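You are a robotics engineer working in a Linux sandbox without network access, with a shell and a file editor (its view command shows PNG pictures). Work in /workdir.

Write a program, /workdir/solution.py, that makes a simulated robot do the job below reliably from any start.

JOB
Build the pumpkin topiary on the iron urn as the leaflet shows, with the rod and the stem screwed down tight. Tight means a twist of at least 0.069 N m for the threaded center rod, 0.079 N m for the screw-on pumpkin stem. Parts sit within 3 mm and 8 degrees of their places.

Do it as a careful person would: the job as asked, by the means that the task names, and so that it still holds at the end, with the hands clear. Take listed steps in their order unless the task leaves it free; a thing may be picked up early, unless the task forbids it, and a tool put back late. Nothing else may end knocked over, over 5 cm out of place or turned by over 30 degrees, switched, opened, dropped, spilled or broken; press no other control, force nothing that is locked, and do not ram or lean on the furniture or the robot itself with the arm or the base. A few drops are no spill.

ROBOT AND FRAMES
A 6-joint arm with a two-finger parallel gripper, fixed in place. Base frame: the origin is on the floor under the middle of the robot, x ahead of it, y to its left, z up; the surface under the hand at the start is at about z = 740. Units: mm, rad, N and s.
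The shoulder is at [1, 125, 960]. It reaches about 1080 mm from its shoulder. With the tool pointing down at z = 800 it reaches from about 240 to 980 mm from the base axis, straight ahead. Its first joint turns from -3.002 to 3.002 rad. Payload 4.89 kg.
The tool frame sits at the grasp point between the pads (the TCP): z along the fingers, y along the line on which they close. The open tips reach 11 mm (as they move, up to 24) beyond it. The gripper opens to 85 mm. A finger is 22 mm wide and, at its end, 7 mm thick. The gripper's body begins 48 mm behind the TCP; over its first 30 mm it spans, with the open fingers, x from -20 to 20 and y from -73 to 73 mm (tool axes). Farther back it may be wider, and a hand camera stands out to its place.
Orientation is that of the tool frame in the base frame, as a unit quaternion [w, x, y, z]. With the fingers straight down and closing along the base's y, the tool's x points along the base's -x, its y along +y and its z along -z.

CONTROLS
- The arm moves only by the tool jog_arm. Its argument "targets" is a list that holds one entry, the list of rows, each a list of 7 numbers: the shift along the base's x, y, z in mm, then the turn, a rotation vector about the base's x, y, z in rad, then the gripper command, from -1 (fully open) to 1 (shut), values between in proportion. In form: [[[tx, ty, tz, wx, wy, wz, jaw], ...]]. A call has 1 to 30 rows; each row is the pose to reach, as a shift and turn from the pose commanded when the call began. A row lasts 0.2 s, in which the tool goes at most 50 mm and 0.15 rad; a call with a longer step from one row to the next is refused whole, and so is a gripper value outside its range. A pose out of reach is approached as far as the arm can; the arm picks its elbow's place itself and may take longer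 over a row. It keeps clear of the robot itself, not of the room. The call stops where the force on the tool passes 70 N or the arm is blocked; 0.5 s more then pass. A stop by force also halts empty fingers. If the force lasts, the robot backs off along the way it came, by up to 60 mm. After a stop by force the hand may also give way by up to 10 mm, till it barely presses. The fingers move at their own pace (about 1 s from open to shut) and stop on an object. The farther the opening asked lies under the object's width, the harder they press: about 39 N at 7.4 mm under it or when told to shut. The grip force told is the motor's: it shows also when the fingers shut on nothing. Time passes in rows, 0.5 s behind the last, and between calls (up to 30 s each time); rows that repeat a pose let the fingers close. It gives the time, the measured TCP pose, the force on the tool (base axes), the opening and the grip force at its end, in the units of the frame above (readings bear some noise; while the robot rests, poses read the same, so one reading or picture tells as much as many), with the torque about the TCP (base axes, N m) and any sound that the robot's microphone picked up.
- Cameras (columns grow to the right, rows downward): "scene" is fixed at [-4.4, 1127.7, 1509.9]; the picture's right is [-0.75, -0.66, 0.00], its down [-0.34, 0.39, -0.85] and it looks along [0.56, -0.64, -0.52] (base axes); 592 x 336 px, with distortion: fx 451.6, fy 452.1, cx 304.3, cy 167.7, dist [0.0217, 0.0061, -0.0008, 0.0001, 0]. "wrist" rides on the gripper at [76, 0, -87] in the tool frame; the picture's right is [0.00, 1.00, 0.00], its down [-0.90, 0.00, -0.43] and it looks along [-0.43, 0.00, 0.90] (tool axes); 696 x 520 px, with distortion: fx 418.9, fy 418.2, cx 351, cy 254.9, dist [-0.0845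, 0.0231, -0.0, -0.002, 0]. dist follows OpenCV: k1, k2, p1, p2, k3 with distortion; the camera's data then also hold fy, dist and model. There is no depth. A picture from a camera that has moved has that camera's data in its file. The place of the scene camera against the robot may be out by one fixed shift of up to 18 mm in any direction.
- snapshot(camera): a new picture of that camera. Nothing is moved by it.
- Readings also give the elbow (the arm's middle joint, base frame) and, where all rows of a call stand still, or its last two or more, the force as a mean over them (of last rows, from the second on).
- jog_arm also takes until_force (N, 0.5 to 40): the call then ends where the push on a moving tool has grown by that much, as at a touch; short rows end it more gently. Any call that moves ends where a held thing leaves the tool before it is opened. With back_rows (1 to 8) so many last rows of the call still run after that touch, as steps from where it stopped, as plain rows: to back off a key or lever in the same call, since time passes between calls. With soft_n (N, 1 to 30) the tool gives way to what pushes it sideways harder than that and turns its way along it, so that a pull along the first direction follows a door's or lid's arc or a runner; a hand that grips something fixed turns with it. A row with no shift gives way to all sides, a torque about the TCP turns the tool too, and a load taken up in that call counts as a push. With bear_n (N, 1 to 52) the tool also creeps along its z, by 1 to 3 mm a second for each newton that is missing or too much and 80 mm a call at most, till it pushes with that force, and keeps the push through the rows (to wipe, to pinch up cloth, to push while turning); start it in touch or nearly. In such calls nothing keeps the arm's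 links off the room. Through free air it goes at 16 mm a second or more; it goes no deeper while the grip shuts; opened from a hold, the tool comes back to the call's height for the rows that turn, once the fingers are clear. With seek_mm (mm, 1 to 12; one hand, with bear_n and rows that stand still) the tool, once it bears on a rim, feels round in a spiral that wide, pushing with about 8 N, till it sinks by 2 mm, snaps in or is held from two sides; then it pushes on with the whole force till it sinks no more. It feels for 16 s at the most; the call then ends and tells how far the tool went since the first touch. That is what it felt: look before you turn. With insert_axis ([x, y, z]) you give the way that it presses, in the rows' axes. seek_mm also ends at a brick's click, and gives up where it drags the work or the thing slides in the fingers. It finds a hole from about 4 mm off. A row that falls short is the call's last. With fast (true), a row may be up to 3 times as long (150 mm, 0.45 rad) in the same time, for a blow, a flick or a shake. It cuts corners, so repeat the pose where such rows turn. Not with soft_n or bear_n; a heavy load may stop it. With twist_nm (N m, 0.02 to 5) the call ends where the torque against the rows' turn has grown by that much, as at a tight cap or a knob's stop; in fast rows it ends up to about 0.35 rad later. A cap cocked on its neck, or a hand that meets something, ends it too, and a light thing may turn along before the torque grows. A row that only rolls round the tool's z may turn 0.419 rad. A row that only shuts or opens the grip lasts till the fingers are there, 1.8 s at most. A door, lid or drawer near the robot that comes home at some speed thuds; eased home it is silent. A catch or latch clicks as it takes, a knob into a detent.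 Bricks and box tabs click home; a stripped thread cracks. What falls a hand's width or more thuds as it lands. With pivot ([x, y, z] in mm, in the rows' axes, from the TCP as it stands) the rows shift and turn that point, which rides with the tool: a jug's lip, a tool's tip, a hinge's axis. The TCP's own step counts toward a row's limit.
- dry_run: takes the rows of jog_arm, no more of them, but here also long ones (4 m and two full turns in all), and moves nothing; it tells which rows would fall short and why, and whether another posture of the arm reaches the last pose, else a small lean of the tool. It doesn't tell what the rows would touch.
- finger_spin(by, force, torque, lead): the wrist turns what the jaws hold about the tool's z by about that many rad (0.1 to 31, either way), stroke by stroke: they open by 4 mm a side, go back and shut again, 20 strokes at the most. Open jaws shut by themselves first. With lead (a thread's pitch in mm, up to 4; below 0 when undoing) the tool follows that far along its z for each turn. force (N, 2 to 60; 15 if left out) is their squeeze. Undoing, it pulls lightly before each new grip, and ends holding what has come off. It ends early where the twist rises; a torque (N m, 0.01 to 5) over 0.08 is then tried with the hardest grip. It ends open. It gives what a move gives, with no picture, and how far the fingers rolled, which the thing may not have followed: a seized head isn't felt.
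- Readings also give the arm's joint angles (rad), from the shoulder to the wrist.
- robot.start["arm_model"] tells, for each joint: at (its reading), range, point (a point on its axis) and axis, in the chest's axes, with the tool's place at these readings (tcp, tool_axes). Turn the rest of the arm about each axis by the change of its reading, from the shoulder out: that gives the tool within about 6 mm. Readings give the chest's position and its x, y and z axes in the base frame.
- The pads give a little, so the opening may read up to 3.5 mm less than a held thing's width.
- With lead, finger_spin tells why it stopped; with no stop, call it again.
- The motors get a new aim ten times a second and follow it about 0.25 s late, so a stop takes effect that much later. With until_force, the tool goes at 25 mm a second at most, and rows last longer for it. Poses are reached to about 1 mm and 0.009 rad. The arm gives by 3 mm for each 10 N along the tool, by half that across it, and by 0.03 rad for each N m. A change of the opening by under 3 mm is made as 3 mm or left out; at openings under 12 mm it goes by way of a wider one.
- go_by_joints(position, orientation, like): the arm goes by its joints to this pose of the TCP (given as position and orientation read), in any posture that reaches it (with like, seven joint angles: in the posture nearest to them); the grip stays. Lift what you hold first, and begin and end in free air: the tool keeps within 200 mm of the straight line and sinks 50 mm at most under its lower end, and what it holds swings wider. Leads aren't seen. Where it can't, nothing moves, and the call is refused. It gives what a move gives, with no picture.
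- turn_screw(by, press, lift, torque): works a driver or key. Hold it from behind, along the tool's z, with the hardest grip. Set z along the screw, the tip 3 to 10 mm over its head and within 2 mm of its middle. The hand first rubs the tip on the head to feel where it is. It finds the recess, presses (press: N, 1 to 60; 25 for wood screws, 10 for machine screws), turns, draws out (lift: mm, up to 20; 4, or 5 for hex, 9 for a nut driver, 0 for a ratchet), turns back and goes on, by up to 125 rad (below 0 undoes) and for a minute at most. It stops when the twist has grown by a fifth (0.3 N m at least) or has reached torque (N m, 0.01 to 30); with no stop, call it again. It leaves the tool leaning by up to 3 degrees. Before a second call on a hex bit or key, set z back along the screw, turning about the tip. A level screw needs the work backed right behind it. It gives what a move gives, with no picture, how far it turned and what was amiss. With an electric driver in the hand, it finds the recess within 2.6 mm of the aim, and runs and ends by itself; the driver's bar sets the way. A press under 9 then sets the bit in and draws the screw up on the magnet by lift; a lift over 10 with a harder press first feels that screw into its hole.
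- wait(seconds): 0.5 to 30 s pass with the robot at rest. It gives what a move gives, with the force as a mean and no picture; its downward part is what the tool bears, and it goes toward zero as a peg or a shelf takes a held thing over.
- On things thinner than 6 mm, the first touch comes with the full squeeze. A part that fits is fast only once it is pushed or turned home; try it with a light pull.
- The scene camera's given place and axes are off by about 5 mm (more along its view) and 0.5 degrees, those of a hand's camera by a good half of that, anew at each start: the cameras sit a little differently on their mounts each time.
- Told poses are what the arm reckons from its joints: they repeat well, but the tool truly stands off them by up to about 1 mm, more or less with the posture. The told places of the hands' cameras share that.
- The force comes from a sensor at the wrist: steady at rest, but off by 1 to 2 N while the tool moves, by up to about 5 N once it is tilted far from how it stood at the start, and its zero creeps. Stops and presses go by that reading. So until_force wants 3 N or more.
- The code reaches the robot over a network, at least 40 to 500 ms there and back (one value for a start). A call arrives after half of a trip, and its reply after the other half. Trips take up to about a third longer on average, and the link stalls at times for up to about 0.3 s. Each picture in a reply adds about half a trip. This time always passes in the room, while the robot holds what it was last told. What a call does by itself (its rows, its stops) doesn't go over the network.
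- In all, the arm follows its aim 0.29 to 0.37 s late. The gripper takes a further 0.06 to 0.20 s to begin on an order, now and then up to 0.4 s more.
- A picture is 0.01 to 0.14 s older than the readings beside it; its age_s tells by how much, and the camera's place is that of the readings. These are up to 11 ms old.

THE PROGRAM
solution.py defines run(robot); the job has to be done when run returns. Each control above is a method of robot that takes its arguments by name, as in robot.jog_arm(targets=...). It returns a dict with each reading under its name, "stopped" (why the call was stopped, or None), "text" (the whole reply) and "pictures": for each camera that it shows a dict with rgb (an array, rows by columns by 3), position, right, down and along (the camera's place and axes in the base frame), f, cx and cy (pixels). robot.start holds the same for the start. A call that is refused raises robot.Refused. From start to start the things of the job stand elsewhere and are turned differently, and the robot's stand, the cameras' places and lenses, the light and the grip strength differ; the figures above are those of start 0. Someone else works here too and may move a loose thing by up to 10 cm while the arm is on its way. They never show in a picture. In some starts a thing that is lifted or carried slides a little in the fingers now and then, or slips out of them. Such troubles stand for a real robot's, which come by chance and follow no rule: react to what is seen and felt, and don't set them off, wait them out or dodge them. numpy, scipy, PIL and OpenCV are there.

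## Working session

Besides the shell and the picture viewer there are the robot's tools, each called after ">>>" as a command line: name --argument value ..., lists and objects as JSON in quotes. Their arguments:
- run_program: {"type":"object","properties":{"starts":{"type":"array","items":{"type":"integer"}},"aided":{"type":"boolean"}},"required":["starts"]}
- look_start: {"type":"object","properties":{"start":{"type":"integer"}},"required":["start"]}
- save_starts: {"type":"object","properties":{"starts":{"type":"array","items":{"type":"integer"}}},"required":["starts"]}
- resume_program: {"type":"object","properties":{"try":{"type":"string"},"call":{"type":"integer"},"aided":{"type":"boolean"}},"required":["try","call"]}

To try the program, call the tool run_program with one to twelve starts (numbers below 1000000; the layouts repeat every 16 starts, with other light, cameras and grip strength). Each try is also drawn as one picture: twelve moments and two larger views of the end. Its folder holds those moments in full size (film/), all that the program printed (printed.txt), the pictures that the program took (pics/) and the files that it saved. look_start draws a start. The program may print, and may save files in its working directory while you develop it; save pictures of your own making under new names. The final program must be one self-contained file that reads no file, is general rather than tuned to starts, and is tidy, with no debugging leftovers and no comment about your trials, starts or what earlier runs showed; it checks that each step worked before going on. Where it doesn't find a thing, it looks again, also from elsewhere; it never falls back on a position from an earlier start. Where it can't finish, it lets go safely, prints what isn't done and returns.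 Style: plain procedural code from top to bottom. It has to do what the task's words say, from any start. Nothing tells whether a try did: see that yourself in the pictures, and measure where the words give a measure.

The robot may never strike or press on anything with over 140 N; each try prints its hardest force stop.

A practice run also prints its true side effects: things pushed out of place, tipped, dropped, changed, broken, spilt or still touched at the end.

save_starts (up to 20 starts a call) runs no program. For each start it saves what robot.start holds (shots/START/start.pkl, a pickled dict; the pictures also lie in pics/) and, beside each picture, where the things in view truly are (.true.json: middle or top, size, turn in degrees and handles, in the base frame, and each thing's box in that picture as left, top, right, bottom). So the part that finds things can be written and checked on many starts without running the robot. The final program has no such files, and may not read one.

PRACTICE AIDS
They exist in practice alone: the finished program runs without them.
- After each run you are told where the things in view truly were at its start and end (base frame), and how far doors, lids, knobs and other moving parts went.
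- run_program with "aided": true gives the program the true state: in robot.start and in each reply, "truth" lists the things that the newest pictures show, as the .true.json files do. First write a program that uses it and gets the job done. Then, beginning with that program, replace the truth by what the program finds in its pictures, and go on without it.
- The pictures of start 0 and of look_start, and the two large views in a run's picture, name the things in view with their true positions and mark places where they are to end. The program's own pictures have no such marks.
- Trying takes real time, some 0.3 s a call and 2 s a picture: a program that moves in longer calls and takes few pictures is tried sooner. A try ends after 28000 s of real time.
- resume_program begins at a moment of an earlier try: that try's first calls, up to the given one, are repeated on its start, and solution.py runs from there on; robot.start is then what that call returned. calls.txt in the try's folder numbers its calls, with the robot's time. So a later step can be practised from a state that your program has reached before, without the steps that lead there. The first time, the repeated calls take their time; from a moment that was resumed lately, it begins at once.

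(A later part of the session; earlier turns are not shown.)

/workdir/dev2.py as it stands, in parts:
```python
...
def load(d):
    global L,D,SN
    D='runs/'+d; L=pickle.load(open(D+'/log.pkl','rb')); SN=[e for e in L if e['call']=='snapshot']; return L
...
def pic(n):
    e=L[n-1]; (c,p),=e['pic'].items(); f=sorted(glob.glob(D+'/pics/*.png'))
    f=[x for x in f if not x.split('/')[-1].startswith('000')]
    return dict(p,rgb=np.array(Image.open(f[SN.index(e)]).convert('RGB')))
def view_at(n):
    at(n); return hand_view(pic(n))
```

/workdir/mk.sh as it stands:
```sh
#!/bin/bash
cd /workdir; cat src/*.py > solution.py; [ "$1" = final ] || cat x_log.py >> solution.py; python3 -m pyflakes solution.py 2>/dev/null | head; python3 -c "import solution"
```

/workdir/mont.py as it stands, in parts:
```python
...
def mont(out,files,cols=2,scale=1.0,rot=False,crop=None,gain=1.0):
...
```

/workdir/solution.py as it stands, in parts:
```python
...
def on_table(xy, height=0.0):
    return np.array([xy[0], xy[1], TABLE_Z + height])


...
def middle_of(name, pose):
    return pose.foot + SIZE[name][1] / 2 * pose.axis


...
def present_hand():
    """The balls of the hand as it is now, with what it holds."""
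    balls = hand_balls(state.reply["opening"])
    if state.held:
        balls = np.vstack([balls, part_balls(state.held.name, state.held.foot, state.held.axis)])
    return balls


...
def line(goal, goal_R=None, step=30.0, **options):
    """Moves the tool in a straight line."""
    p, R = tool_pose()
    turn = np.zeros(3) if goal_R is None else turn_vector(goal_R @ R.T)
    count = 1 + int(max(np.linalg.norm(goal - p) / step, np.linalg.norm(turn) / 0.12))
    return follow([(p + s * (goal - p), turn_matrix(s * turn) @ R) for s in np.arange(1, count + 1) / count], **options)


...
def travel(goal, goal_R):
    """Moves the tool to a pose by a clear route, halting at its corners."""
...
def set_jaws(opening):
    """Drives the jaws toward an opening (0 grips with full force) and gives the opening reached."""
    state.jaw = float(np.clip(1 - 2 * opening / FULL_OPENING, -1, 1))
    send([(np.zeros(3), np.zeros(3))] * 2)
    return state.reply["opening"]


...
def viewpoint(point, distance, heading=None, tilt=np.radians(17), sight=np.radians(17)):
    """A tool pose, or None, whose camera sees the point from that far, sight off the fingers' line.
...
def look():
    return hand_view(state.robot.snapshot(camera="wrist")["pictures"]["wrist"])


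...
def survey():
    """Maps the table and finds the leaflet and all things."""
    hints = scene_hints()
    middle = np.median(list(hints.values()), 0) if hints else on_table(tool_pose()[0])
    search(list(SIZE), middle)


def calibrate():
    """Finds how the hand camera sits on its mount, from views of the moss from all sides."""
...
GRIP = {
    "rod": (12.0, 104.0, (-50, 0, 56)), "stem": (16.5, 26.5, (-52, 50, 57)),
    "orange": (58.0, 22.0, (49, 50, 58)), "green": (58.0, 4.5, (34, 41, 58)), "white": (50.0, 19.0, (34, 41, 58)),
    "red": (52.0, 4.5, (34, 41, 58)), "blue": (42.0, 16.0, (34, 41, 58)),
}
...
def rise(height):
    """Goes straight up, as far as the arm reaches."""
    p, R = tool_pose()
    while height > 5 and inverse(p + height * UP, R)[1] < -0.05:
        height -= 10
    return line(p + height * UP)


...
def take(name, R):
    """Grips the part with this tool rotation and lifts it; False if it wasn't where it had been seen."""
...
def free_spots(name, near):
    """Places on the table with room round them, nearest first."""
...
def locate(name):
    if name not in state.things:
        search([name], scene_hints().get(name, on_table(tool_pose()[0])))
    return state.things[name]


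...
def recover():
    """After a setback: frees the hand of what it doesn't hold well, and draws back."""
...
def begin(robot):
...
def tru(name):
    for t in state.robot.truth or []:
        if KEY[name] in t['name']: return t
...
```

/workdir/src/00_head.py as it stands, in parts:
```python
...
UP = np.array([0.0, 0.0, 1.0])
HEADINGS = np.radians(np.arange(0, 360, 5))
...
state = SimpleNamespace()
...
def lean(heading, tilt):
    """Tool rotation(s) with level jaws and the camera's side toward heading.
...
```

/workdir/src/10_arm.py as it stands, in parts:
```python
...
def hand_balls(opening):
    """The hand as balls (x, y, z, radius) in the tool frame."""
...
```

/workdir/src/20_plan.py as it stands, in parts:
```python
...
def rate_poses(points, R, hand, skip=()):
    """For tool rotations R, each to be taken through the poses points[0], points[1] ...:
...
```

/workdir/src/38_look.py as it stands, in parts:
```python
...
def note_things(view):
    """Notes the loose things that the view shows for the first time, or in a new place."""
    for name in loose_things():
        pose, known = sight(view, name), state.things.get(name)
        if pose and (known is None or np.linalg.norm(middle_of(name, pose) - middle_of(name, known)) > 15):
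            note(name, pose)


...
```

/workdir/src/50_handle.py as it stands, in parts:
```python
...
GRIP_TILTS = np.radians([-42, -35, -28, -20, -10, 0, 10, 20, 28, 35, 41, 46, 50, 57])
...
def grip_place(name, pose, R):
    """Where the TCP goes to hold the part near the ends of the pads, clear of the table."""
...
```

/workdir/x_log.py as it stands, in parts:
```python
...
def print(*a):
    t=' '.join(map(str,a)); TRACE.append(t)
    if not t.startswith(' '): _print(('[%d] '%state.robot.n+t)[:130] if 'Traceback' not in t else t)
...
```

```bash
cd /workdir && cat src/60_build.py; cat x_log.py dev2.py ed.py b1.py
```

```text
# ---------------------------------------------------------------- building

TIGHT = {"rod": 0.069, "stem": 0.079}
SPARE_TWIST = 0.045  # aimed for on top of that
FREE_TWIST = 0.04  # a thread that still runs takes less
CREEP_STEP = 0.04
THREAD_LENGTH, PITCH = 6.0, 1.0
FIRST_TURN = 0.9  # made in the grip in which the part was set on its thread


def carry_over(name):
    """Carries the held part to just over the tip that it goes onto; gives the tool's rotation."""
    def mounting():
        R = choose_mounting(name, state.held)
        if R is None:
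            raise Setback(f"the {NAME[name]} can't be mounted in this grip")
        return R

    tilt = np.clip(upright_tilt(state.held.axis), -0.3, 0.55)
    check_hold(look_at_urn(heading_of(np.cross(mounting()[:, 1], -UP)), tilt))
    R = mounting()
    travel(mounting_places(name, state.held, R)[2], R)
    for count in range(4):
        shift = check_hold(look())
        R = stand_up(state.held, R)
        if line(mounting_places(name, state.held, R)[1], R, step=4, until_force=6):
            raise Setback("the hand met something over the urn")
        if shift < 1.2:
            break
    return R


def sink_to(z, R, step):
    """Lowers the tool, going on from where it has been pushed aside; False if it stays stuck."""
    for _ in range(5):
        p = tool_pose()[0]
        if p[2] < z + 2 or not line(p + (z - p[2]) * UP, R, step=step, until_force=5):
            return True
        check_grip(state.held.name)
    return False


def note_if_on_rod(view, name):
    """Notes the part as mounted if the view from above shows its colour all round the rod."""
    radius, height = SIZE[name]
    ring = seat_of(name) + height * UP + np.linspace(12, 0.75 * radius, 4)[:, None, None] * CIRCLE
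    if np.mean(sample(likeness(view, name), to_pixels(view, ring)) > 0.5) > 0.6:
        state.mounted.append(name)
        note(name, pose_at(seat_of(name)))


def thread_on(name):
    """Lowers a pumpkin or collar down the rod onto its seat."""
    R = carry_over(name)
    seat, over, above = mounting_places(name, state.held, R)
    if not (sink_to(over[2] - HOVER - 20, R, 2.5) and sink_to(seat[2] + 9, R, 5)
            and line(tool_pose()[0] - 17 * UP, R, step=1.5, until_force=4)):
        line(tool_pose()[0] * [1, 1, 0] + above[2] * UP, R, step=5, until_force=8)
        raise Setback(f"the {NAME[name]} did not go down the rod onto its seat")
    release(GRIP[name][0])
    line(above, R)
    view = look()
    note_if_on_rod(view, name)
    if name not in state.mounted:
        raise Setback(f"the {NAME[name]} is not on the rod")
    find_urn(view)


def arc(axis, angle, pitch=0.0, step=0.135):
    """Tool poses for a clockwise turn about an upright axis, from where the tool is."""
    p, R = tool_pose()
    angles = np.linspace(0, angle, 2 + int(abs(angle) / step))[1:]
    return [(axis + turn @ (p - axis) - pitch * a / (2 * np.pi) * UP, turn @ R)
            for a, turn in zip(angles, turn_matrix(np.outer(-angles, UP)))]


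def set_on_thread(name):
    """Sets the rod or the stem on its stud, proves the hold by a light pull and starts the thread."""
    R = carry_over(name)
    over = mounting_places(name, state.held, R)[1]
    for offset in (np.zeros(3), *(2.8 * CIRCLE[::8] @ turn_matrix(heading_of(R[:, 0]) * UP).T)):
        line(over + offset - (HOVER - 4) * UP, R, step=2, until_force=5)
        line(over + offset - (HOVER + 9) * UP, R, step=1, until_force=4)
        pulled = line(tool_pose()[0] + 5 * UP, R, step=0.7, until_force=4)
        check_grip(name)
        if pulled:
            break
    else:
        line(over, R)
        raise Setback(f"the {NAME[name]} did not take the thread")
    poses = arc(held_pose().foot, FIRST_TURN, PITCH)
    q, slack = inverse(*map(np.array, zip(*poses)))
    free = (slack > 0) & (clearance(q, hand_balls(GRIP[name][0]), ["urn", *state.mounted]) > 5)
    follow(poses[:np.cumprod(free).sum()])
    release(GRIP[name][0] + 4)
    state.mounted.append(name)
    note(name, pose_at(seat_of(name)))
    rise(55)


def choose_stroke(name, pose):
    """The heading and tilt in which to grip the part, and how far the hand can turn from there."""
    options = []
    for tilt in np.radians([0, -6, -12, -20, -30, 12, 30]):
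        R = lean(HEADINGS, tilt)
        p, hand = grip_place(name, pose, R), hand_balls(GRIP[name][0] + 16)
        free = rate_poses([p, p - THREAD_LENGTH * UP], R, hand, ["urn", *state.mounted])[0] > 5
        turns = free_turns(free) * (rate_poses([p + 45 * UP], R, hand, ["urn", *state.mounted])[0] > 5)
        options.append((turns.max() - 4 * abs(tilt), HEADINGS[np.argmax(turns)], tilt, turns.max()))
    _, heading, tilt, sweep = max(options)
    if sweep < 0.5:
        raise Setback(f"no room to turn the {NAME[name]}")
    return heading, tilt, sweep


def twist():
    return state.reply["ft_torque"][2]


def creep(name, axis, room, at_rest):
    """Turns on in small steps while there is a twist and it is short of the aim; gives the twist."""
    twists = [0.0] * 3
    for count in range(int(min(room, 0.9) / CREEP_STEP)):
        (to, _), = arc(axis, CREEP_STEP)
        send([(to - tool_pose()[0], -CREEP_STEP * UP)])
        twists.append(twist() - at_rest)
        recent = np.mean(twists[-3:])
        if recent > TIGHT[name] + SPARE_TWIST or (count > 2 and recent < FREE_TWIST):
            break
    return np.mean(twists[-3:])


def screw_tight(name):
    """Screws the part down in strokes until its twist is well over what counts as tight."""
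    width = GRIP[name][0] + 16
    set_jaws(width)
    for _ in range(3):
        raised = pose_at(seat_of(name) + (THREAD_LENGTH - PITCH * state.turned / (2 * np.pi)) * UP)
        heading, tilt, sweep = choose_stroke(name, raised)
        R = lean(heading, tilt)
        travel(grip_place(name, raised, R) + 45 * UP, R)
        if find_urn(look()) < 6:
            break
    axis = seat_of(name)

    def stroke_pose(angle):
        left = np.clip(THREAD_LENGTH - PITCH * state.turned / (2 * np.pi), 0, None)
        R = lean(heading - angle, tilt)
        return grip_place(name, pose_at(axis + left * UP), R), R

    def turn_to(angle, step, **options):
        angles = np.linspace(turn_made(), angle, 2 + int(abs(angle - turn_made()) / step))[1:]
        return follow([stroke_pose(a) for a in angles], **options)

    def turn_made():
        return (heading - heading_of(np.cross(tool_pose()[1][:, 1], -UP)) + 0.2) % (2 * np.pi) - 0.2

    if line(*stroke_pose(0), step=5, until_force=6):
        raise Setback(f"the hand met something on its way down to the {NAME[name]}")
    snug, twists, full_turn = False, [], 2 * np.pi * THREAD_LENGTH / PITCH
    while state.turned < 2 * full_turn and len(twists) < 4 and max(twists, default=0) < TIGHT[name] + SPARE_TWIST:
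        if turn_made() > sweep - 0.45:
            turn_to(0, 0.135)
        at_rest, begun = twist(), turn_made()
        set_jaws(0)
        check_grip(name)
        if snug:
            reached = creep(name, axis, sweep - begun, at_rest)
            snug = reached > FREE_TWIST
            twists = twists + [reached] if snug else []
        else:
            near_end = state.turned + sweep - begun > full_turn - 1.5
            snug = bool(turn_to(sweep, 0.09 if near_end else 0.135, twist_nm=0.06))
        state.turned += turn_made() - begun
        set_jaws(width)
    rise(60)
    if max(twists, default=0) < TIGHT[name] + SPARE_TWIST / 3:
        raise Setback(f"the {NAME[name]} does not get tight")
    if state.turned < 0.6 * full_turn:
        raise Setback(f"the {NAME[name]} jams before it is down")


def mount(name):
    if name in STACK and name not in state.things and not state.held:  # lost: it may have slid down the rod
        note_if_on_rod(look_at_urn(tilt=np.radians(9)), name)
    if name not in state.mounted:
        if not state.held:
            fetch(name)
        if name in STACK:
            thread_on(name)
        else:
            set_on_thread(name)
            state.turned = FIRST_TURN
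    if name not in STACK:
        screw_tight(name)


def clear_the_way(name):
    """Moves the part now, should it be out of reach once the parts before it are mounted."""
    for _ in range(3):
        if can_take_in_turn(name, locate(name), False) or choose_grip(name, state.things[name], False) is None:
            return
        shift_part(name)


def recover():
    """After a setback: frees the hand of what it doesn't hold well, and draws back."""
    state.reply = state.robot.wait(seconds=1.5)
    if state.held and state.reply["opening"] < GRIP[state.held.name][0] - 5:
        state.held = None
    if state.held:
        rise(30)
        put_down()
    else:
        set_jaws(state.reply["opening"] + 16)
        rise(LIFT)


def persist(step, *arguments):
    """Does a step, and tries it again after setbacks."""
    for _ in range(8):
        try:
            return step(*arguments)
        except (Setback, state.robot.Refused) as setback:
            print(f"setback: {setback}")
        try:
            recover()
        except (Setback, state.robot.Refused) as setback:
            print(f"setback: {setback}")
    raise Setback("giving up")


def begin(robot):
    picture = robot.start["pictures"]["wrist"]
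    state.robot, state.reply, state.arm = robot, robot.start, read_arm(robot.start)
    state.jaw, state.held, state.leaflet, state.tint = -1.0, None, None, None
    state.things, state.mounted = {}, []
    state.random = np.random.default_rng(0)
    middles, radii = body_balls(joints()[None], present_hand())
    state.start_room = np.vstack([200 * CIRCLE, *(middles[0] + np.multiply.outer(CIRCLE[::6], radii + 20).swapaxes(1, 2))])[:, :2]
    state.table_map, state.paper_map = np.zeros((2, *GRID.shape[:2]), bool)
    view = make_view(picture)
    state.mount = np.concatenate([(view.place - tool_pose()[0]) @ view.axes, np.zeros(3)])


def run(robot):
    begin(robot)
    done = []
    try:
        persist(survey)
        persist(calibrate)
        for name in PARTS[1:]:
            persist(clear_the_way, name)
        for name in PARTS:
            persist(mount, name)
            done.append(name)
    except Setback:
        print("not done:", ", ".join(NAME[name] for name in PARTS if name not in done))
    rise(100)


# ================= development only
import pickle, traceback
LOG=[]
TRACE=[]
_print=print
def print(*a):
    t=' '.join(map(str,a)); TRACE.append(t)
    if not t.startswith(' '): _print(('[%d] '%state.robot.n+t)[:130] if 'Traceback' not in t else t)
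KEY={'urn':'cast','holder':'holder','rod':'threaded','orange':'orange','green':'green','white':'white','red':'red leaf','blue':'blue','stem':'stem'}
np.set_printoptions(precision=2,suppress=True,linewidth=200)
class Spy:
    def __init__(s,r): s.r=r; s.start=r.start; s.Refused=r.Refused; s.n=0; s.truth=None
    def __getattr__(s,name):
        f=getattr(s.r,name)
        def g(**k):
            r=f(**k); s.n+=1; s.truth=r.get('truth')
            e={a:b for a,b in r.items() if a not in('pictures','text')}; e['call']=name; e['n']=s.n; e['opts']={a:b for a,b in k.items() if a!='targets'}
            if name=='snapshot':
                e['pic']={c:{a:b for a,b in p.items() if a!='rgb'} for c,p in r['pictures'].items()}
                e['state']=pickle.dumps({a:b for a,b in vars(state).items() if a not in('robot','table_map','paper_map','reply')})
                e['reply']={a:b for a,b in state.reply.items() if a not in('pictures','text','truth')}
                e['stack']=[x.name for x in traceback.extract_stack()[-5:-1]]
            elif r.get('stopped'): print('      [%d] t%.0f'%(s.n,r['t']),r['stopped'].replace('the force on the tool changed by as much as was asked','TOUCH').split(';')[0][:110],r['position'],'F',r['contact_force'],'T',r['ft_torque'][2])
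            if r.get('sound') or 'sound' in r.get('text',''): print('      [%d] SOUND'%s.n,[l for l in r['text'].split('\n') if 'sound' in l])
            LOG.append(e); return r
        return g
def tru(name):
    for t in state.robot.truth or []:
        if KEY[name] in t['name']: return t
def vs(name,pose):
    t=tru(name)
    return '' if not t or pose is None else 'err %s tilt %s'%(middle_of(name,pose)-t['centre'],t['tilt'])
def wrap(fname,post):
    f=globals()[fname]
    def g(*a,**k):
        try: r=f(*a,**k)
        except Exception as e:
            print('  [%d] %s raised %r'%(state.robot.n,fname,e)); raise
        print('  [%d] t%.0f %s'%(state.robot.n,state.reply['t'],fname),str(post(r,*a)).replace('np.float64','').replace('array','')); return r
    globals()[fname]=g
def hd(R): return 'None' if R is None else 'h%.0f t%.0f'%(np.degrees(heading_of(np.cross(R[:,1],-UP))),np.degrees(np.arctan2(R[2,0],-R[2,2])))
wrap('survey',lambda r:{n:p.foot.round().tolist() for n,p in state.things.items()}|{'leaflet':state.leaflet})
wrap('search',lambda r,names,near:(names,near))
wrap('calibrate',lambda r:(state.mount,state.things['urn'].foot,vs('urn',state.things['urn'])))
wrap('take',lambda r,n,R:(n,r,hd(R),state.reply['opening'],state.held and (state.held.foot,state.held.axis)))
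wrap('check_hold',lambda r,v:(round(r,1),state.held.foot-state.held.taken.foot,state.held.axis,vs(state.held.name,held_pose())))
wrap('find_urn',lambda r,v:(round(r,1),state.things['urn'].foot,vs('urn',state.things['urn'])))
wrap('put_down',lambda r:hd(tool_pose()[1]))
wrap('carry_over',lambda r,n:(n,hd(r)))
wrap('choose_stroke',lambda r,n,p:np.degrees(r))
wrap('creep',lambda r,n,ax,room,rest:(round(state.turned,2),rest,r))
wrap('mount',lambda r,n:(n,getattr(state,'turned',0),'=========='))
_rel=release
def release(w):
    if state.held and 'urn' in state.things: print('     foot over seat',held_pose().foot-seat_of(state.held.name))
    _rel(w)
_run=run
def run(robot):
    try: _run(Spy(robot))
    except Exception: print(traceback.format_exc())
    finally: pickle.dump(LOG,open('log.pkl','wb')); open('trace.txt','w').write('\n'.join(TRACE)+'\n')
import sys,pickle,glob,time,json
exec(''.join(open(f).read() for f in sorted(glob.glob('src/*.py'))))
from mont import mont
from PIL import Image
np.set_printoptions(precision=2,suppress=True,linewidth=200)
NS=SimpleNamespace
src=open('dev.py').read(); exec(src[src.index('KEY='):src.index('state.table_edges=')]); exec(src[src.rindex('def draw'):])
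def load(d):
    global L,D,SN
    D='runs/'+d; L=pickle.load(open(D+'/log.pkl','rb')); SN=[e for e in L if e['call']=='snapshot']; return L
def at(n):
    """state as at the last snapshot up to call n, readings of call n"""
    e=[e for e in SN if e['n']<=n][-1]; vars(state).update(pickle.loads(e['state']))
    r=[x for x in L if x['n']<=n and 'position' in x]; state.reply=r[-1] if r else e['reply']; return e
def pic(n):
    e=L[n-1]; (c,p),=e['pic'].items(); f=sorted(glob.glob(D+'/pics/*.png'))
    f=[x for x in f if not x.split('/')[-1].startswith('000')]
    return dict(p,rgb=np.array(Image.open(f[SN.index(e)]).convert('RGB')))
def view_at(n):
    at(n); return hand_view(pic(n))
def sub(f,a,b):
    f='src/'+f if not f.startswith('x_') else f
    s=open(f).read(); assert s.count(a)==1,(f,a,s.count(a)); open(f,'w').write(s.replace(a,b))
def repl(f,name,new):
    """replace top-level def name by new text"""
    import re
    f='src/'+f; s=open(f).read()
    m=re.search(r'^def %s\(.*?(?=^\S|\Z)'%name,s[:],re.S|re.M)
    i=s.index('def %s('%name) if s.startswith('def %s('%name) else s.index('\ndef %s('%name)+1
    m=re.search(r'\n\n\n(?=\S)',s[i:]); j=i+m.start() if m else len(s.rstrip('\n'))
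    open(f,'w').write(s[:i]+new.strip('\n')+s[j:] if new.strip() else s[:i]+s[j:].lstrip('\n'))
def views(c):
    for d,tilt,s in ((150,25,25),(330,17,17),(170,48,22),(180,-30,25)):
        P=viewpoint(c,d,None,np.radians(tilt),np.radians(s))
        if P: travel(*P); look()
def body(robot):
    for name,spot in (('green',[560,-40]),('red',[480,450])):
        views(middle_of(name,state.things[name]))
        R=lean(HEADINGS,np.radians(57)); p=grip_place(name,state.things[name],R)
        gap,cost=rate_poses([p,p+60*UP],R,hand_balls(80),[name])
        R=R[np.argmax(np.minimum(gap,25)-cost)] if gap.max()>3 else None
        if R is None:
            R=lean(HEADINGS,np.radians(50)); p=grip_place(name,state.things[name],R); gap,cost=rate_poses([p,p+60*UP],R,hand_balls(80),[name]); R=R[np.argmax(np.minimum(gap,25)-cost)]
        while not take(name,R): pass
        R=lean(HEADINGS,np.radians(-55)); p=np.tile(on_table(spot,45),(72,1)); gap,cost=rate_poses([p,p+60*UP],R,hand_balls(80),[name]); i=np.argmax(np.minimum(gap,25)-cost); print('gap',gap[i])
        travel(p[0]+60*UP,R[i]); line(p[0]-4*UP,R[i],step=4,until_force=4); set_jaws(80); state.held=None; rise(100)
        travel(*viewpoint(on_table(spot),400)); look(); t=tru(name); print(t)
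        views(np.array(t['centre'])); note(name,pose_at(on_table(t['centre'])))
    R=choose_grip('rod',state.things['rod'],True)
    while not take('rod',R): pass
    R=lean(np.radians(90),np.radians(-40)); travel(on_table([520,80],130),R); set_jaws(60); state.held=None; rise(100)
    travel(*viewpoint(on_table([520,80]),450)); look(); t=tru('rod'); print(t); state.robot.snapshot(camera='scene')
    views(np.array(t['centre']))
```

```bash
cd /workdir && ls runs | tail -30 && ls runs/021_start10 runs/021_start10/film && tail -40 runs/021_start10/trace.txt
```

```text
012_start3
013_start4
014_start4
015_start4
016_start4
017_start4
018_start4
019_start0
019_start1
019_start2
019_start3
019_start5
019_start6
019_start7
019_start8
020_start1
021_start1
021_start10
021_start11
021_start12
021_start13
021_start14
021_start15
021_start2
021_start7
021_start9
022_start11
023_start11
024_start11
025_start4
runs/021_start10:
calls.txt
film
film.png
log.pkl
pics
printed.txt
solution.py
trace.txt

runs/021_start10/film:
00_0s.png
01_18s.png
02_43s.png
03_65s.png
04_90s.png
05_114s.png
06_151s.png
07_184s.png
08_235s.png
09_294s.png
10_346s.png
11_394s.png
  [9] t21 search (['urn', 'holder', 'rod', 'stem', 'orange', 'green', 'white', 'red', 'blue'], ([717.97, 336.94, 740.  ]))
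  [9] t21 survey {'holder': [701.0, 250.0, 740.0], 'rod': [701.0, 250.0, 745.0], 'green': [526.0, 298.0, 740.0], 'white': [711.0, 76.0, 740.0], 'red': [584.0, 410.0, 740.0], 'blue': [817.0, 360.0, 740.0], 'urn': [717.0, 520.0, 740.0], 'orange': [745.0, 650.0, 740.0], 'stem': [488.0, 184.0, 752.0], 'leaflet': (([887.5, 395. , 740. ]), ([1., 0., 0.]))}
  [24] t53 calibrate (([   0.23,  -30.32, -112.57,   -0.46,    0.37,   -0.16]), ([717.16, 516.93, 740.  ]), 'err [ 0.16 -0.07  0.  ] tilt 0')
  [31] t69 take ('rod', True, 'h-140 t0', 12.0, (([ -0.12,   0.  , 115.4 ]), ([-0., -0., -1.])))
  [33] t72 find_urn ((0.8), ([717.41, 517.27, 740.  ]), 'err [0.41 0.27 0.  ] tilt 0')
  [33] t72 check_hold ((1.4), ([-0.83,  0.28,  1.06]), ([-0.  , -0.01, -1.  ]), 'err [ 1.03  0.42 -1.11] tilt 6')
  [35] t75 check_hold ((0.7), ([-0.9 ,  0.42,  1.72]), ([-0.  , -0.01, -1.  ]), 'err [ 1.11  0.26 -1.82] tilt 0')
  [36] t78 carry_over ('rod', 'h-130 t-0')
      [38] t83 stopped in row 11: TOUCH [717.0, 516.3, 933.6] F [0.0, 0.3, 0.4] T 0.02
      [39] t85 stopped in row 4: TOUCH [716.6, 516.5, 933.6] F [-0.8, 0.2, -0.6] T 0.01
     foot over seat [ 1.08 -0.93  4.39]
  [43] t93 choose_stroke [ 15.   0. 330.]
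  [46] t102 find_urn ((1.1), ([717.06, 516.84, 740.  ]), 'err [ 0.06 -0.16  0.  ] tilt 0')
      [98] t297 stopped in row 10: the torque grew by the amount asked [717.6, 517.8, 929.8] F [0.2, -0.7, 0.1] T -0.06
  [109] t312 creep ((37.64), 0.0, (0.12333333333333334))
  [111] t316 mount ('rod', (37.989161216434844), '==========')
      [119] t337 stopped in row 4: the held thing left the tool [739.8, 651.3, 825.7] F [1.0, 0.5, 1.0] T -0.08
  [119] take raised Setback('the orange pumpkin did not come up')
  [119] mount raised Setback('the orange pumpkin did not come up')
setback: the orange pumpkin did not come up
  [124] t346 find_urn ((1.0), ([716.56, 516.82, 740.  ]), 'err [-0.44 -0.18  0.  ] tilt 0')
  [127] t350 search (['orange'], ([719.  , 592.11, 740.  ]))
  [127] mount raised Setback('the orange pumpkin is out of reach')
setback: the orange pumpkin is out of reach
  [130] mount raised Setback('the orange pumpkin is out of reach')
setback: the orange pumpkin is out of reach
  [133] mount raised Setback('the orange pumpkin is out of reach')
setback: the orange pumpkin is out of reach
  [136] mount raised Setback('the orange pumpkin is out of reach')
setback: the orange pumpkin is out of reach
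  [139] mount raised Setback('the orange pumpkin is out of reach')
setback: the orange pumpkin is out of reach
  [142] mount raised Setback('the orange pumpkin is out of reach')
setback: the orange pumpkin is out of reach
  [145] mount raised Setback('the orange pumpkin is out of reach')
setback: the orange pumpkin is out of reach
not done: orange pumpkin, green collar, white pumpkin, red collar, blue pumpkin, stem
```

View /workdir/start0/pics/000_scene.png

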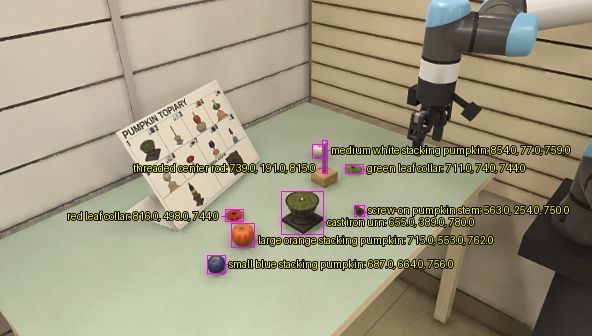

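```bash
cd /workdir && cat > t2.py <<'E'
exec(open('dev2.py').read())
load('021_start10')
print([(e['n'],list(e['pic'])) for e in SN])
ims=[pic(n)['rgb'] for n in (115,124,127) if L[n-1]['call']=='snapshot']
for e in L[110:128]:
    print(e['n'],e['call'],e.get('position'),e.get('opening'),e.get('stopped'))
print(L[126]['truth'])
E
python3 t2.py; cat mont.py; cat dev.py | head -60
```

```text
[(1, ['scene']), (4, ['wrist']), (6, ['wrist']), (9, ['wrist']), (12, ['wrist']), (15, ['wrist']), (17, ['wrist']), (20, ['wrist']), (22, ['wrist']), (24, ['wrist']), (27, ['wrist']), (33, ['wrist']), (35, ['wrist']), (46, ['wrist']), (115, ['wrist']), (124, ['wrist']), (125, ['scene']), (127, ['wrist'])]
111 jog_arm [717.6, 517.4, 989.5] 27.6 None
112 jog_arm [717.6, 517.4, 989.4] 80.0 None
113 jog_arm [695.9, 610.2, 875.3] 80.0 None
114 jog_arm [739.6, 652.5, 826.1] 80.0 None
115 snapshot None None None
116 jog_arm [739.8, 650.2, 817.3] 80.0 None
117 jog_arm [739.7, 651.7, 765.4] 80.0 None
118 jog_arm [739.6, 651.7, 765.7] 57.2 None
119 jog_arm [739.8, 651.3, 825.7] 18.9 stopped in row 4: the held thing left the tool; the commanded pose is now the measured one
120 wait [739.6, 651.4, 825.3] 0.0 None
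121 jog_arm [739.6, 651.4, 825.3] 16.0 None
122 jog_arm [739.6, 651.6, 885.7] 16.0 None
123 jog_arm [660.4, 563.8, 1040.8] 16.0 None
124 snapshot None None None
125 snapshot None None None
126 jog_arm [668.2, 599.6, 1083.0] 16.0 None
127 snapshot None None None
128 wait [668.2, 599.5, 1083.0] 16.0 None
[{'name': 'cast iron urn', 'centre': [717.0, 517.0, 780.0], 'size': [92.0, 92.0, 80.0], 'yaw': -104.0, 'tilt': 0, 'foot_top_z': [740.0, 820.0]}, {'name': 'large orange stacking pumpkin', 'centre': [706.0, 586.0, 766.0], 'size': [58.0, 58.0, 44.0], 'yaw': -137.0, 'tilt': 160, 'foot_top_z': [732.0, 801.0]}, {'name': 'green leaf collar', 'centre': [524.0, 296.0, 744.0], 'size': [58.0, 58.0, 9.0], 'yaw': -51.0, 'tilt': 0, 'foot_top_z': [740.0, 749.0]}, {'name': 'medium white stacking pumpkin', 'centre': [713.0, 71.0, 759.0], 'size': [50.0, 50.0, 38.0], 'yaw': -20.0, 'tilt': 0, 'foot_top_z': [740.0, 778.0]}, {'name': 'red leaf collar', 'centre': [582.0, 409.0, 744.0], 'size': [52.0, 52.0, 9.0], 'yaw': 109.0, 'tilt': 0, 'foot_top_z': [740.0, 749.0]}, {'name': 'small blue stacking pumpkin', 'centre': [818.0, 359.0, 756.0], 'size': [42.0, 42.0, 32.0], 'yaw': 42.0, 'tilt': 0, 'foot_top_z': [740.0, 772.0]}, {'name': 'threaded center rod', 'centre': [717.0, 517.0, 882.0], 'size': [12.0, 12.0, 141.0], 'yaw': -121.0, 'tilt': 0, 'foot_top_z': [812.0, 953.0]}, {'name': 'screw-on pumpkin stem', 'centre': [495.0, 197.0, 750.0], 'size': [25.0, 25.0, 32.0], 'yaw': 108.0, 'tilt': 98, 'foot_top_z': [733.0, 767.0]}, {'name': 'topiary leaflet', 'centre': [973.0, 388.0, 873.0], 'size': [420.0, 193.0, 265.0], 'yaw': -91.0, 'tilt': 0, 'foot_top_z': [740.0, 1005.0]}]
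import sys,cv2,numpy as np,glob
def mont(out,files,cols=2,scale=1.0,rot=False,crop=None,gain=1.0):
    ims=[]
    for f in files:
        a=cv2.imread(f) if isinstance(f,str) else f
        if crop: a=a[crop[1]:crop[3],crop[0]:crop[2]]
        if rot: a=a[::-1,::-1]
        a=np.clip(a.astype(float)*gain,0,255).astype(np.uint8)
        a=cv2.resize(a,None,fx=scale,fy=scale,interpolation=cv2.INTER_CUBIC if scale>1 else cv2.INTER_AREA)
        if isinstance(f,str): cv2.putText(a,f.split('/')[-1][:-4],(3,14),0,0.45,(0,255,255),1)
        ims.append(a)
    h=max(i.shape[0] for i in ims);w=max(i.shape[1] for i in ims)
    ims=[cv2.copyMakeBorder(i,0,h-i.shape[0],0,w-i.shape[1],0) for i in ims]
    while len(ims)%cols: ims.append(np.zeros_like(ims[0]))
    cv2.imwrite(out,np.vstack([np.hstack(ims[i:i+cols]) for i in range(0,len(ims),cols)]))
import sys,pickle,glob,time
exec(''.join(open(f).read() for f in sorted(glob.glob('src/*.py')) if f<'src/40'))
from mont import mont
np.set_printoptions(precision=2,suppress=True,linewidth=200)
NS=SimpleNamespace
KEY={'urn':'cast','holder':'holder','rod':'threaded','orange':'orange','green':'green','white':'white','red':'red leaf','blue':'blue','stem':'stem'}
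def truth(T,n):
    for t in T or []:
        if KEY[n] in t['name']: return t
def draw(view,name,pose,scale=2,size=130,gain=1.4):
    im=cv2.resize(np.clip(view.rgb[...,::-1]*gain,0,255).astype(np.uint8),None,fx=scale,fy=scale,interpolation=cv2.INTER_CUBIC)
    for rings in SHAPE[name]+MOUTH.get(name,[]):
        c=outline(view,rings,pose)[0]; cv2.polylines(im,[(((c+.5)*scale-.5)*16).round().astype(np.int32)],True,(255,255,0),1,cv2.LINE_AA,4)
    for e in getattr(pose,'edges',[]):
        for u in e: cv2.circle(im,tuple(((u+.5)*scale-.5).round().astype(int)),1,(255,0,255),-1)
    u=(to_pixels(view,pose.foot+pose.axis*(71 if name=='urn' else SIZE[name][1]/2))*scale).astype(int); s=int(size*scale)
    im=cv2.copyMakeBorder(im,s,s,s,s,0); u=np.clip(u,0,np.array(im.shape[1::-1])-2*s); return im[u[1]:u[1]+2*s,u[0]:u[0]+2*s]
state.table_edges=np.array([[1.,0,-3000]]); state.leaflet=None
def old_view(l,X,tint):
    state.reply=l[2]; state.mount=X[:6]; state.tint=tint; return hand_view(l[1])
def draw(view,name,pose,scale=2,size=130,gain=1.4):
    rgb=np.clip(view.rgb[...,::-1]*gain,0,255); rgb[view.hidden]=rgb[view.hidden]*0.7+[70,0,0]
    im=cv2.resize(rgb.astype(np.uint8),None,fx=scale,fy=scale,interpolation=cv2.INTER_CUBIC)
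    if pose is None: return cv2.resize(im,(int(2*size*scale),)*2,interpolation=cv2.INTER_AREA)
    for rings in SHAPE.get(name,[[(35,5)]])+MOUTH.get(name,[]):
        c=outline(view,rings,pose)[0]; cv2.polylines(im,[(((c+.5)*scale-.5)*16).round().astype(np.int32)],True,(255,255,0),1,cv2.LINE_AA,4)
    for u in getattr(pose,'edges',[]): cv2.circle(im,tuple(((u+.5)*scale-.5).round().astype(int)),1,(255,0,255),-1)
    u=(to_pixels(view,pose.foot+pose.axis*(71 if name=='urn' else 90 if 'rod' in name else SIZE[name][1]/2))*scale).astype(int); s=int(size*scale)
    im=cv2.copyMakeBorder(im,s,s,s,s,0); u=np.clip(u,0,np.array(im.shape[1::-1])-2*s); return im[u[1]:u[1]+2*s,u[0]:u[0]+2*s]
```

```bash
cd /workdir && cat > t2.py <<'E'
exec(open('dev2.py').read())
load('021_start10')
mont('v/a.png',[pic(n)['rgb'][...,::-1].copy() for n in (115,124,127,125)],2,1.0,gain=1.3)
v=view_at(127); note_things(v)
print({k:(p.foot,p.axis) for k,p in state.things.items()})
name='orange'; pose=state.things[name]
heading, tilt = (a.ravel() for a in np.meshgrid(HEADINGS, GRIP_TILTS)); R=lean(heading,tilt)
p=grip_place(name,pose,R)
gap,cost=rate_poses([p,p+60*UP],R,hand_balls(80),[name])
np.set_printoptions(precision=0,linewidth=300)
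print(np.maximum(gap.reshape(14,72)[:,::2],-99))
E
python3 t2.py
```

```text
{'holder': (array([701.18, 246.75, 740.  ]), array([0., 0., 1.])), 'green': (array([525.77, 298.42, 740.  ]), array([0., 0., 1.])), 'white': (array([711.24,  75.64, 740.  ]), array([0., 0., 1.])), 'red': (array([583.99, 409.85, 740.  ]), array([0., 0., 1.])), 'blue': (array([817.23, 359.73, 740.  ]), array([0., 0., 1.])), 'urn': (array([716.56, 516.82, 740.  ]), array([0., 0., 1.])), 'stem': (array([488.04, 183.78, 752.29]), array([ 0.64,  0.76, -0.14])), 'rod': (array([716.56, 516.82, 812.  ]), array([0., 0., 1.])), 'orange': (array([689.29, 599.55, 769.  ]), array([ 0.77, -0.63,  0.  ]))}
[[-99. -99. -99. -99. -99. -99. -99. -99. -99. -99. -99. -99. -99.   2.  -5. -13. -19. -24. -25. -35. -38. -38. -38. -38. -31. -24. -22. -33. -38. -30. -24. -24. -34. -99. -99. -99.]
 [-99. -99. -99. -99. -99. -99. -99. -99. -99. -99. -99. -99.  10.   2.  -6. -13. -19. -24. -28. -35. -35. -35. -35. -35. -28. -20. -26. -38. -46. -34. -22. -21. -31. -99. -99. -99.]
 [-99. -99. -99. -99. -99. -99. -99. -99. -99. -99. -99. -99.  10.   2.  -6. -13. -20. -24. -31. -33. -33. -33. -33. -33. -24. -16. -26. -37. -44. -34. -22. -18. -27. -99. -99. -99.]
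 [-99. -99. -99. -99. -99. -99. -99. -99. -99. -99. -99.  15.  10.   2.  -6. -13. -20. -26. -31. -31. -31. -31. -31. -29. -20. -15. -26. -37. -38. -34. -22. -13. -23. -31. -99. -99.]
 [-29. -29. -99. -99. -99. -99. -99.   4.  11.  15.  19.  14.  10.   2.  -6. -14. -23. -29. -29. -29. -29. -29. -29. -23. -14.  -6.  -8. -10. -13. -10.  -7.  -8. -17. -26. -29. -29.]
 [-29. -29. -29. -99. -99. -17.  -8.   1.   5.   4.   5.   4.   6.  -2. -11. -20. -29. -29. -29. -29. -29. -29. -26. -17.  -8.   1.  -2. -13. -17. -10.   1.  -2. -11. -20. -29. -29.]
 [-29. -29. -29. -99. -99. -23. -14.  -6.  -8. -14. -13. -13.  -7.  -8. -17. -26. -29. -29. -29. -29. -29. -99. -99. -99. -99.   4.  -7. -17. -21. -14.  -3.   2.  -6. -14. -23. -29.]
 [-31. -31. -31. -99. -99. -29. -20. -15. -26. -37. -38. -34. -22. -13. -23. -31. -99. -99. -99. -99. -99. -99. -99. -99. -99. -99. -99. -99. -99.   2.   6.   2.  -6. -13. -20. -26.]
 [-31. -33. -33. -99. -99. -33. -24. -16. -26. -37. -44. -34. -22. -18. -27. -99. -99. -99. -99. -99. -99. -99. -99. -99. -99. -99. -99. -99. -99. -99.  10.   2.  -6. -13. -20. -24.]
 [-28. -35. -35. -99. -99. -35. -28. -20. -26. -38. -46. -34. -22. -21. -31. -99. -99. -99. -99. -99. -99. -99. -99. -99. -99. -99. -99. -99. -99. -99.  10.   2.  -6. -13. -19. -24.]
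 [-26. -35. -99. -99. -99. -37. -31. -23. -23. -34. -40. -31. -23. -24. -34. -99. -99. -99. -99. -99. -99. -99. -99. -99. -99. -99. -99. -99. -99. -99. -99.   2.  -5. -13. -19. -24.]
 [-25. -34. -99. -99. -99. -39. -33. -27. -26. -29. -32. -26. -27. -27. -99. -99. -99. -99. -99. -99. -99. -99. -99. -99. -99. -99. -99. -99. -99. -99. -99.   3.  -5. -12. -19. -24.]
 [-25. -32. -99. -99. -99. -41. -34. -30. -25. -30. -31. -29. -29. -30. -99. -99. -99. -99. -99. -99. -99. -99. -99. -99. -99. -99. -99. -99. -99. -99. -99.   3.  -5. -12. -19. -24.]
 [-25. -30. -99. -99. -99. -99. -37. -35. -27. -27. -28. -27. -31. -35. -99. -99. -99. -99. -99. -99. -99. -99. -99. -99. -99. -99. -99. -99. -99. -99. -99.   3.  -4. -12. -18. -23.]]
```

View /workdir/v/a.png

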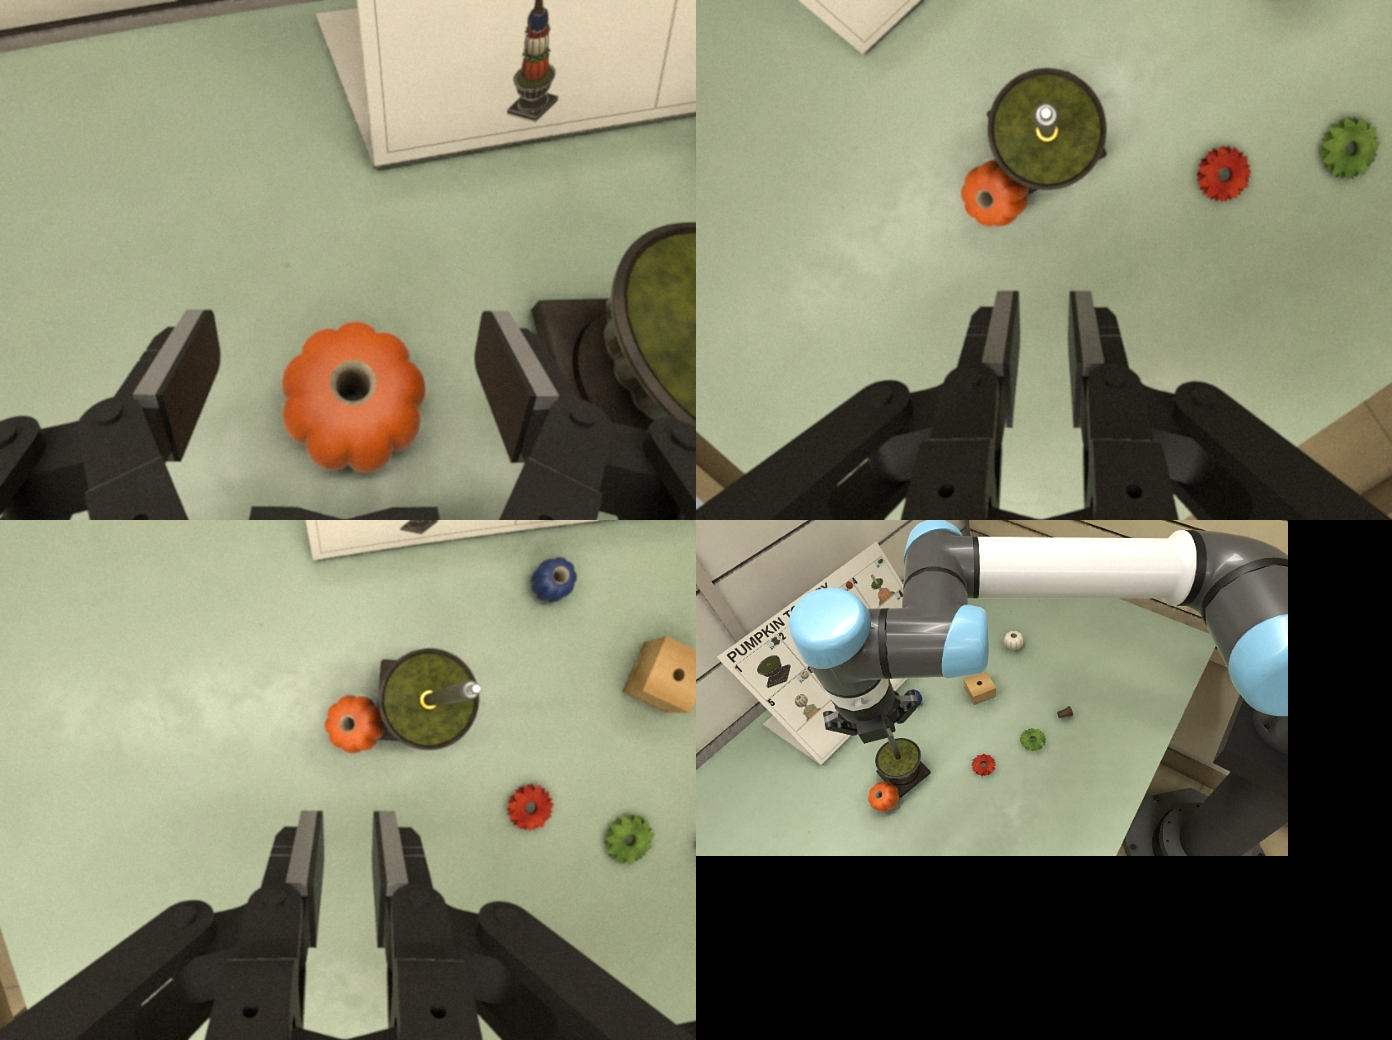

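```bash
cd /workdir && head -5 runs/025_start4/calls.txt; sed -n 20,32p runs/025_start4/calls.txt | cut -c1-200; cat runs/025_start4/trace.txt | cut -c1-220 | head -20; ls runs; for r in runs/01[3-8]_start4; do echo $r; ls $r | tr '\n' ' '; done
```

```text
1 0.1 s snapshot
2 4.7 s jog_arm
3 4.9 s snapshot
4 8.7 s jog_arm
5 8.9 s snapshot
20 41.3 s jog_arm
21 41.5 s snapshot
22 43.9 s jog_arm
23 44.1 s snapshot
24 48.1 s jog_arm
25 48.3 s snapshot
26 49.6 s wait
27 53.2 s jog_arm
28 53.4 s snapshot
29 55.6 s jog_arm
30 55.8 s snapshot
31 59.4 s jog_arm
32 59.6 s snapshot
  [18] t83 take ('green', True, 'h130 t57', 57.7, (([-15.28,  -0.  ,  17.39]), ([ 0.84,  0.  , -0.55])))
gap 13.85917508865839
None
Traceback (most recent call last):
  File "solution.py", line 1543, in run
    try: _run(Spy(robot))
         ~~~~^^^^^^^^^^^^
  File "solution.py", line 1554, in _run
    body(robot)
    ~~~~^^^^^^^
  File "solution.py", line 1572, in body
    views(np.array(t['centre'])); note(name,pose_at(on_table(t['centre'])))
                   ~^^^^^^^^^^
TypeError: 'NoneType' object is not subscriptable

002_start3
003_start6
004_start3
005_start3
006_start3
007_start3
011_start0
011_start3
012_start0
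012_start3
013_start4
014_start4
015_start4
016_start4
017_start4
018_start4
019_start0
019_start1
019_start2
019_start3
019_start5
019_start6
019_start7
019_start8
020_start1
021_start1
021_start10
021_start11
021_start12
021_start13
021_start14
021_start15
021_start2
021_start7
021_start9
022_start11
023_start11
024_start11
025_start4
runs/013_start4
calls.txt film film.png log.pkl pics printed.txt solution.py runs/014_start4
calls.txt film film.png log.pkl pics printed.txt solution.py runs/015_start4
calls.txt film film.png log.pkl pics printed.txt solution.py runs/016_start4
calls.txt film film.png log.pkl pics printed.txt solution.py runs/017_start4
calls.txt film film.png log.pkl pics printed.txt solution.py runs/018_start4
calls.txt film film.png log.pkl pics printed.txt solution.py 
```

```bash
cd /workdir && cat > b2.py <<'E'

def views(c):
    for d,tilt,s in ((170,25,25),(450,17,17),(170,48,22),(180,-30,25)):
        P=viewpoint(c,d,None,np.radians(tilt),np.radians(s))
        if P: travel(*P); look()
def grab(name,tilts):
    for _ in range(5):
        for t in tilts:
            R=lean(HEADINGS,np.radians(t)); p=grip_place(name,state.things[name],R)
            gap,cost=rate_poses([p,p+60*UP],R,hand_balls(min(85,GRIP[name][0]+22)),[name])
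            if gap.max()>3: break
        if take(name,R[np.argmax(np.minimum(gap,25)-cost)]): return
def drop(name,tilt,h,touch=True):
    for spot in free_spots(name,on_table([520,250])):
        R=lean(HEADINGS,np.radians(tilt)); p=np.tile(on_table(spot,h),(72,1)); gap,cost=rate_poses([p,p+60*UP],R,present_hand(),[name]); i=np.argmax(np.minimum(gap,25)-cost)
        if gap[i]>10: break
    travel(p[0]+60*UP,R[i]); line(p[0],R[i],step=4,until_force=4); set_jaws(85); state.held=None; rise(100)
    travel(*viewpoint(spot,450)); v=look(); print('dropped',name,spot,tru(name)); return spot,v
def _run(robot):
    begin(robot); survey(); calibrate()
    for name in ('green','red'):
        try:
            views(middle_of(name,state.things[name]))
            grab(name,(57,50,45)); spot,v=drop(name,-55,42); note_things(v)
            views(middle_of(name,locate(name)))
        except Setback as e: print(e); recover()
    for name in ('white',):
        try:
            grab(name,(50,45)); spot,v=drop(name,-40,35); note_things(v)
            views(middle_of(name,locate(name)))
        except Setback as e: print(e); recover()
    grab('rod',(35,25,0)); spot,v=drop('rod',-40,70); robot.snapshot(camera='scene')
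    t=tru('rod'); views(np.array(t['centre']) if t else spot)
E
./mk.sh; cat b2.py >> solution.py
```

```text
(no output)
```

>>> run_program --starts '[4,21,38]' --aided true

```text
start 4: the program ran to its end; ended at 328 s after 149 calls; force stops 0; side effects: none; picture: runs/026_start4/film.png
truly, at the start (base frame, mm): cast iron urn middle [524.0, 262.0, 780.0], turned -111.0 degrees; large orange stacking pumpkin middle [633.0, 563.0, 762.0], turned 40.0 degrees; green leaf collar middle [674.0, -2.0, 744.0], turned 133.0 degrees; medium white stacking pumpkin middle [757.0, 286.0, 759.0], turned -68.0 degrees; red leaf collar middle [675.0, 316.0, 744.0], turned 108.0 degrees; small blue stacking pumpkin middle [611.0, 464.0, 756.0], turned -52.0 degrees; threaded center rod middle [752.0, 132.0, 815.0], turned -110.0 degrees; screw-on pumpkin stem middle [605.0, 111.0, 750.0], turned 89.0 degrees
truly, at the end (base frame, mm): 
[51] dropped green [400. 220. 740.] {'name': 'green leaf collar', 'centre': [406.0, 208.0, 744.0], 'size': [58.0, 58.0, 9.0], 'yaw
[88] dropped red [490. 130. 740.] None
[114] dropped white [400. 310. 740.] None
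[139] dropped rod [445. 445. 740.] None

start 21: the program ran to its end; ended at 271 s after 140 calls; force stops 0; side effects: none; picture: runs/026_start21/film.png
truly, at the start (base frame, mm): cast iron urn middle [823.0, 343.0, 780.0], turned 171.0 degrees; large orange stacking pumpkin middle [714.0, 529.0, 762.0], turned -99.0 degrees; green leaf collar middle [701.0, 362.0, 744.0], turned -170.0 degrees; medium white stacking pumpkin middle [711.0, 65.0, 759.0], turned -41.0 degrees; red leaf collar middle [638.0, 199.0, 744.0], turned -96.0 degrees; small blue stacking pumpkin middle [728.0, 270.0, 756.0], turned -98.0 degrees; threaded center rod middle [868.0, 174.0, 815.0], turned -91.0 degrees; screw-on pumpkin stem middle [942.0, 240.0, 750.0], turned -77.0 degrees
truly, at the end (base frame, mm): cast iron urn middle [823.0, 343.0, 780.0], turned 171.0 degrees; large orange stacking pumpkin middle [714.0, 529.0, 762.0], turned -99.0 degrees; green leaf collar middle [523.0, 272.0, 744.0], turned 122.0 degrees; medium white stacking pumpkin middle [621.0, 269.0, 765.0], turned 61.0 degrees; red leaf collar middle [592.0, 161.0, 744.0], turned 16.0 degrees; threaded center rod middle [586.0, 476.0, 746.0], turned 171.0 degrees; screw-on pumpkin stem middle [942.0, 240.0, 750.0], turned -77.0 degrees; rod holder middle [868.0, 174.0, 757.0], turned -91.0 degrees
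[45] dropped green [535. 265. 740.] {'name': 'green leaf collar', 'centre': [523.0, 272.0, 744.0], 'size': [58.0, 58.0, 9.0], 'yaw
[80] dropped red [580. 175. 740.] {'name': 'red leaf collar', 'centre': [592.0, 161.0, 744.0], 'size': [52.0, 52.0, 9.0], 'yaw': 1
[104] dropped white [625. 265. 740.] {'name': 'medium white stacking pumpkin', 'centre': [621.0, 269.0, 765.0], 'size': [50.0, 50.
[130] dropped rod [580. 445. 740.] {'name': 'threaded center rod', 'centre': [586.0, 476.0, 746.0], 'size': [12.0, 12.0, 141.0], '

start 38: the program ran to its end; ended at 312 s after 161 calls; force stops 0; side effects: none; picture: runs/026_start38/film.png
truly, at the start (base frame, mm): cast iron urn middle [731.0, 350.0, 780.0], turned -70.0 degrees; large orange stacking pumpkin middle [838.0, 493.0, 762.0], turned -175.0 degrees; green leaf collar middle [802.0, -8.0, 744.0], turned 21.0 degrees; medium white stacking pumpkin middle [617.0, 219.0, 759.0], turned 131.0 degrees; red leaf collar middle [743.0, 499.0, 744.0], turned -34.0 degrees; small blue stacking pumpkin middle [653.0, 472.0, 756.0], turned 163.0 degrees; threaded center rod middle [713.0, 92.0, 815.0], turned -111.0 degrees; screw-on pumpkin stem middle [853.0, 320.0, 750.0], turned 21.0 degrees
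truly, at the end (base frame, mm): 
[66] dropped green [490. 265. 740.] None
[101] dropped red [535. 355. 740.] None
[126] dropped white [580. 175. 740.] None
[151] dropped rod [535.  40. 740.] None
```

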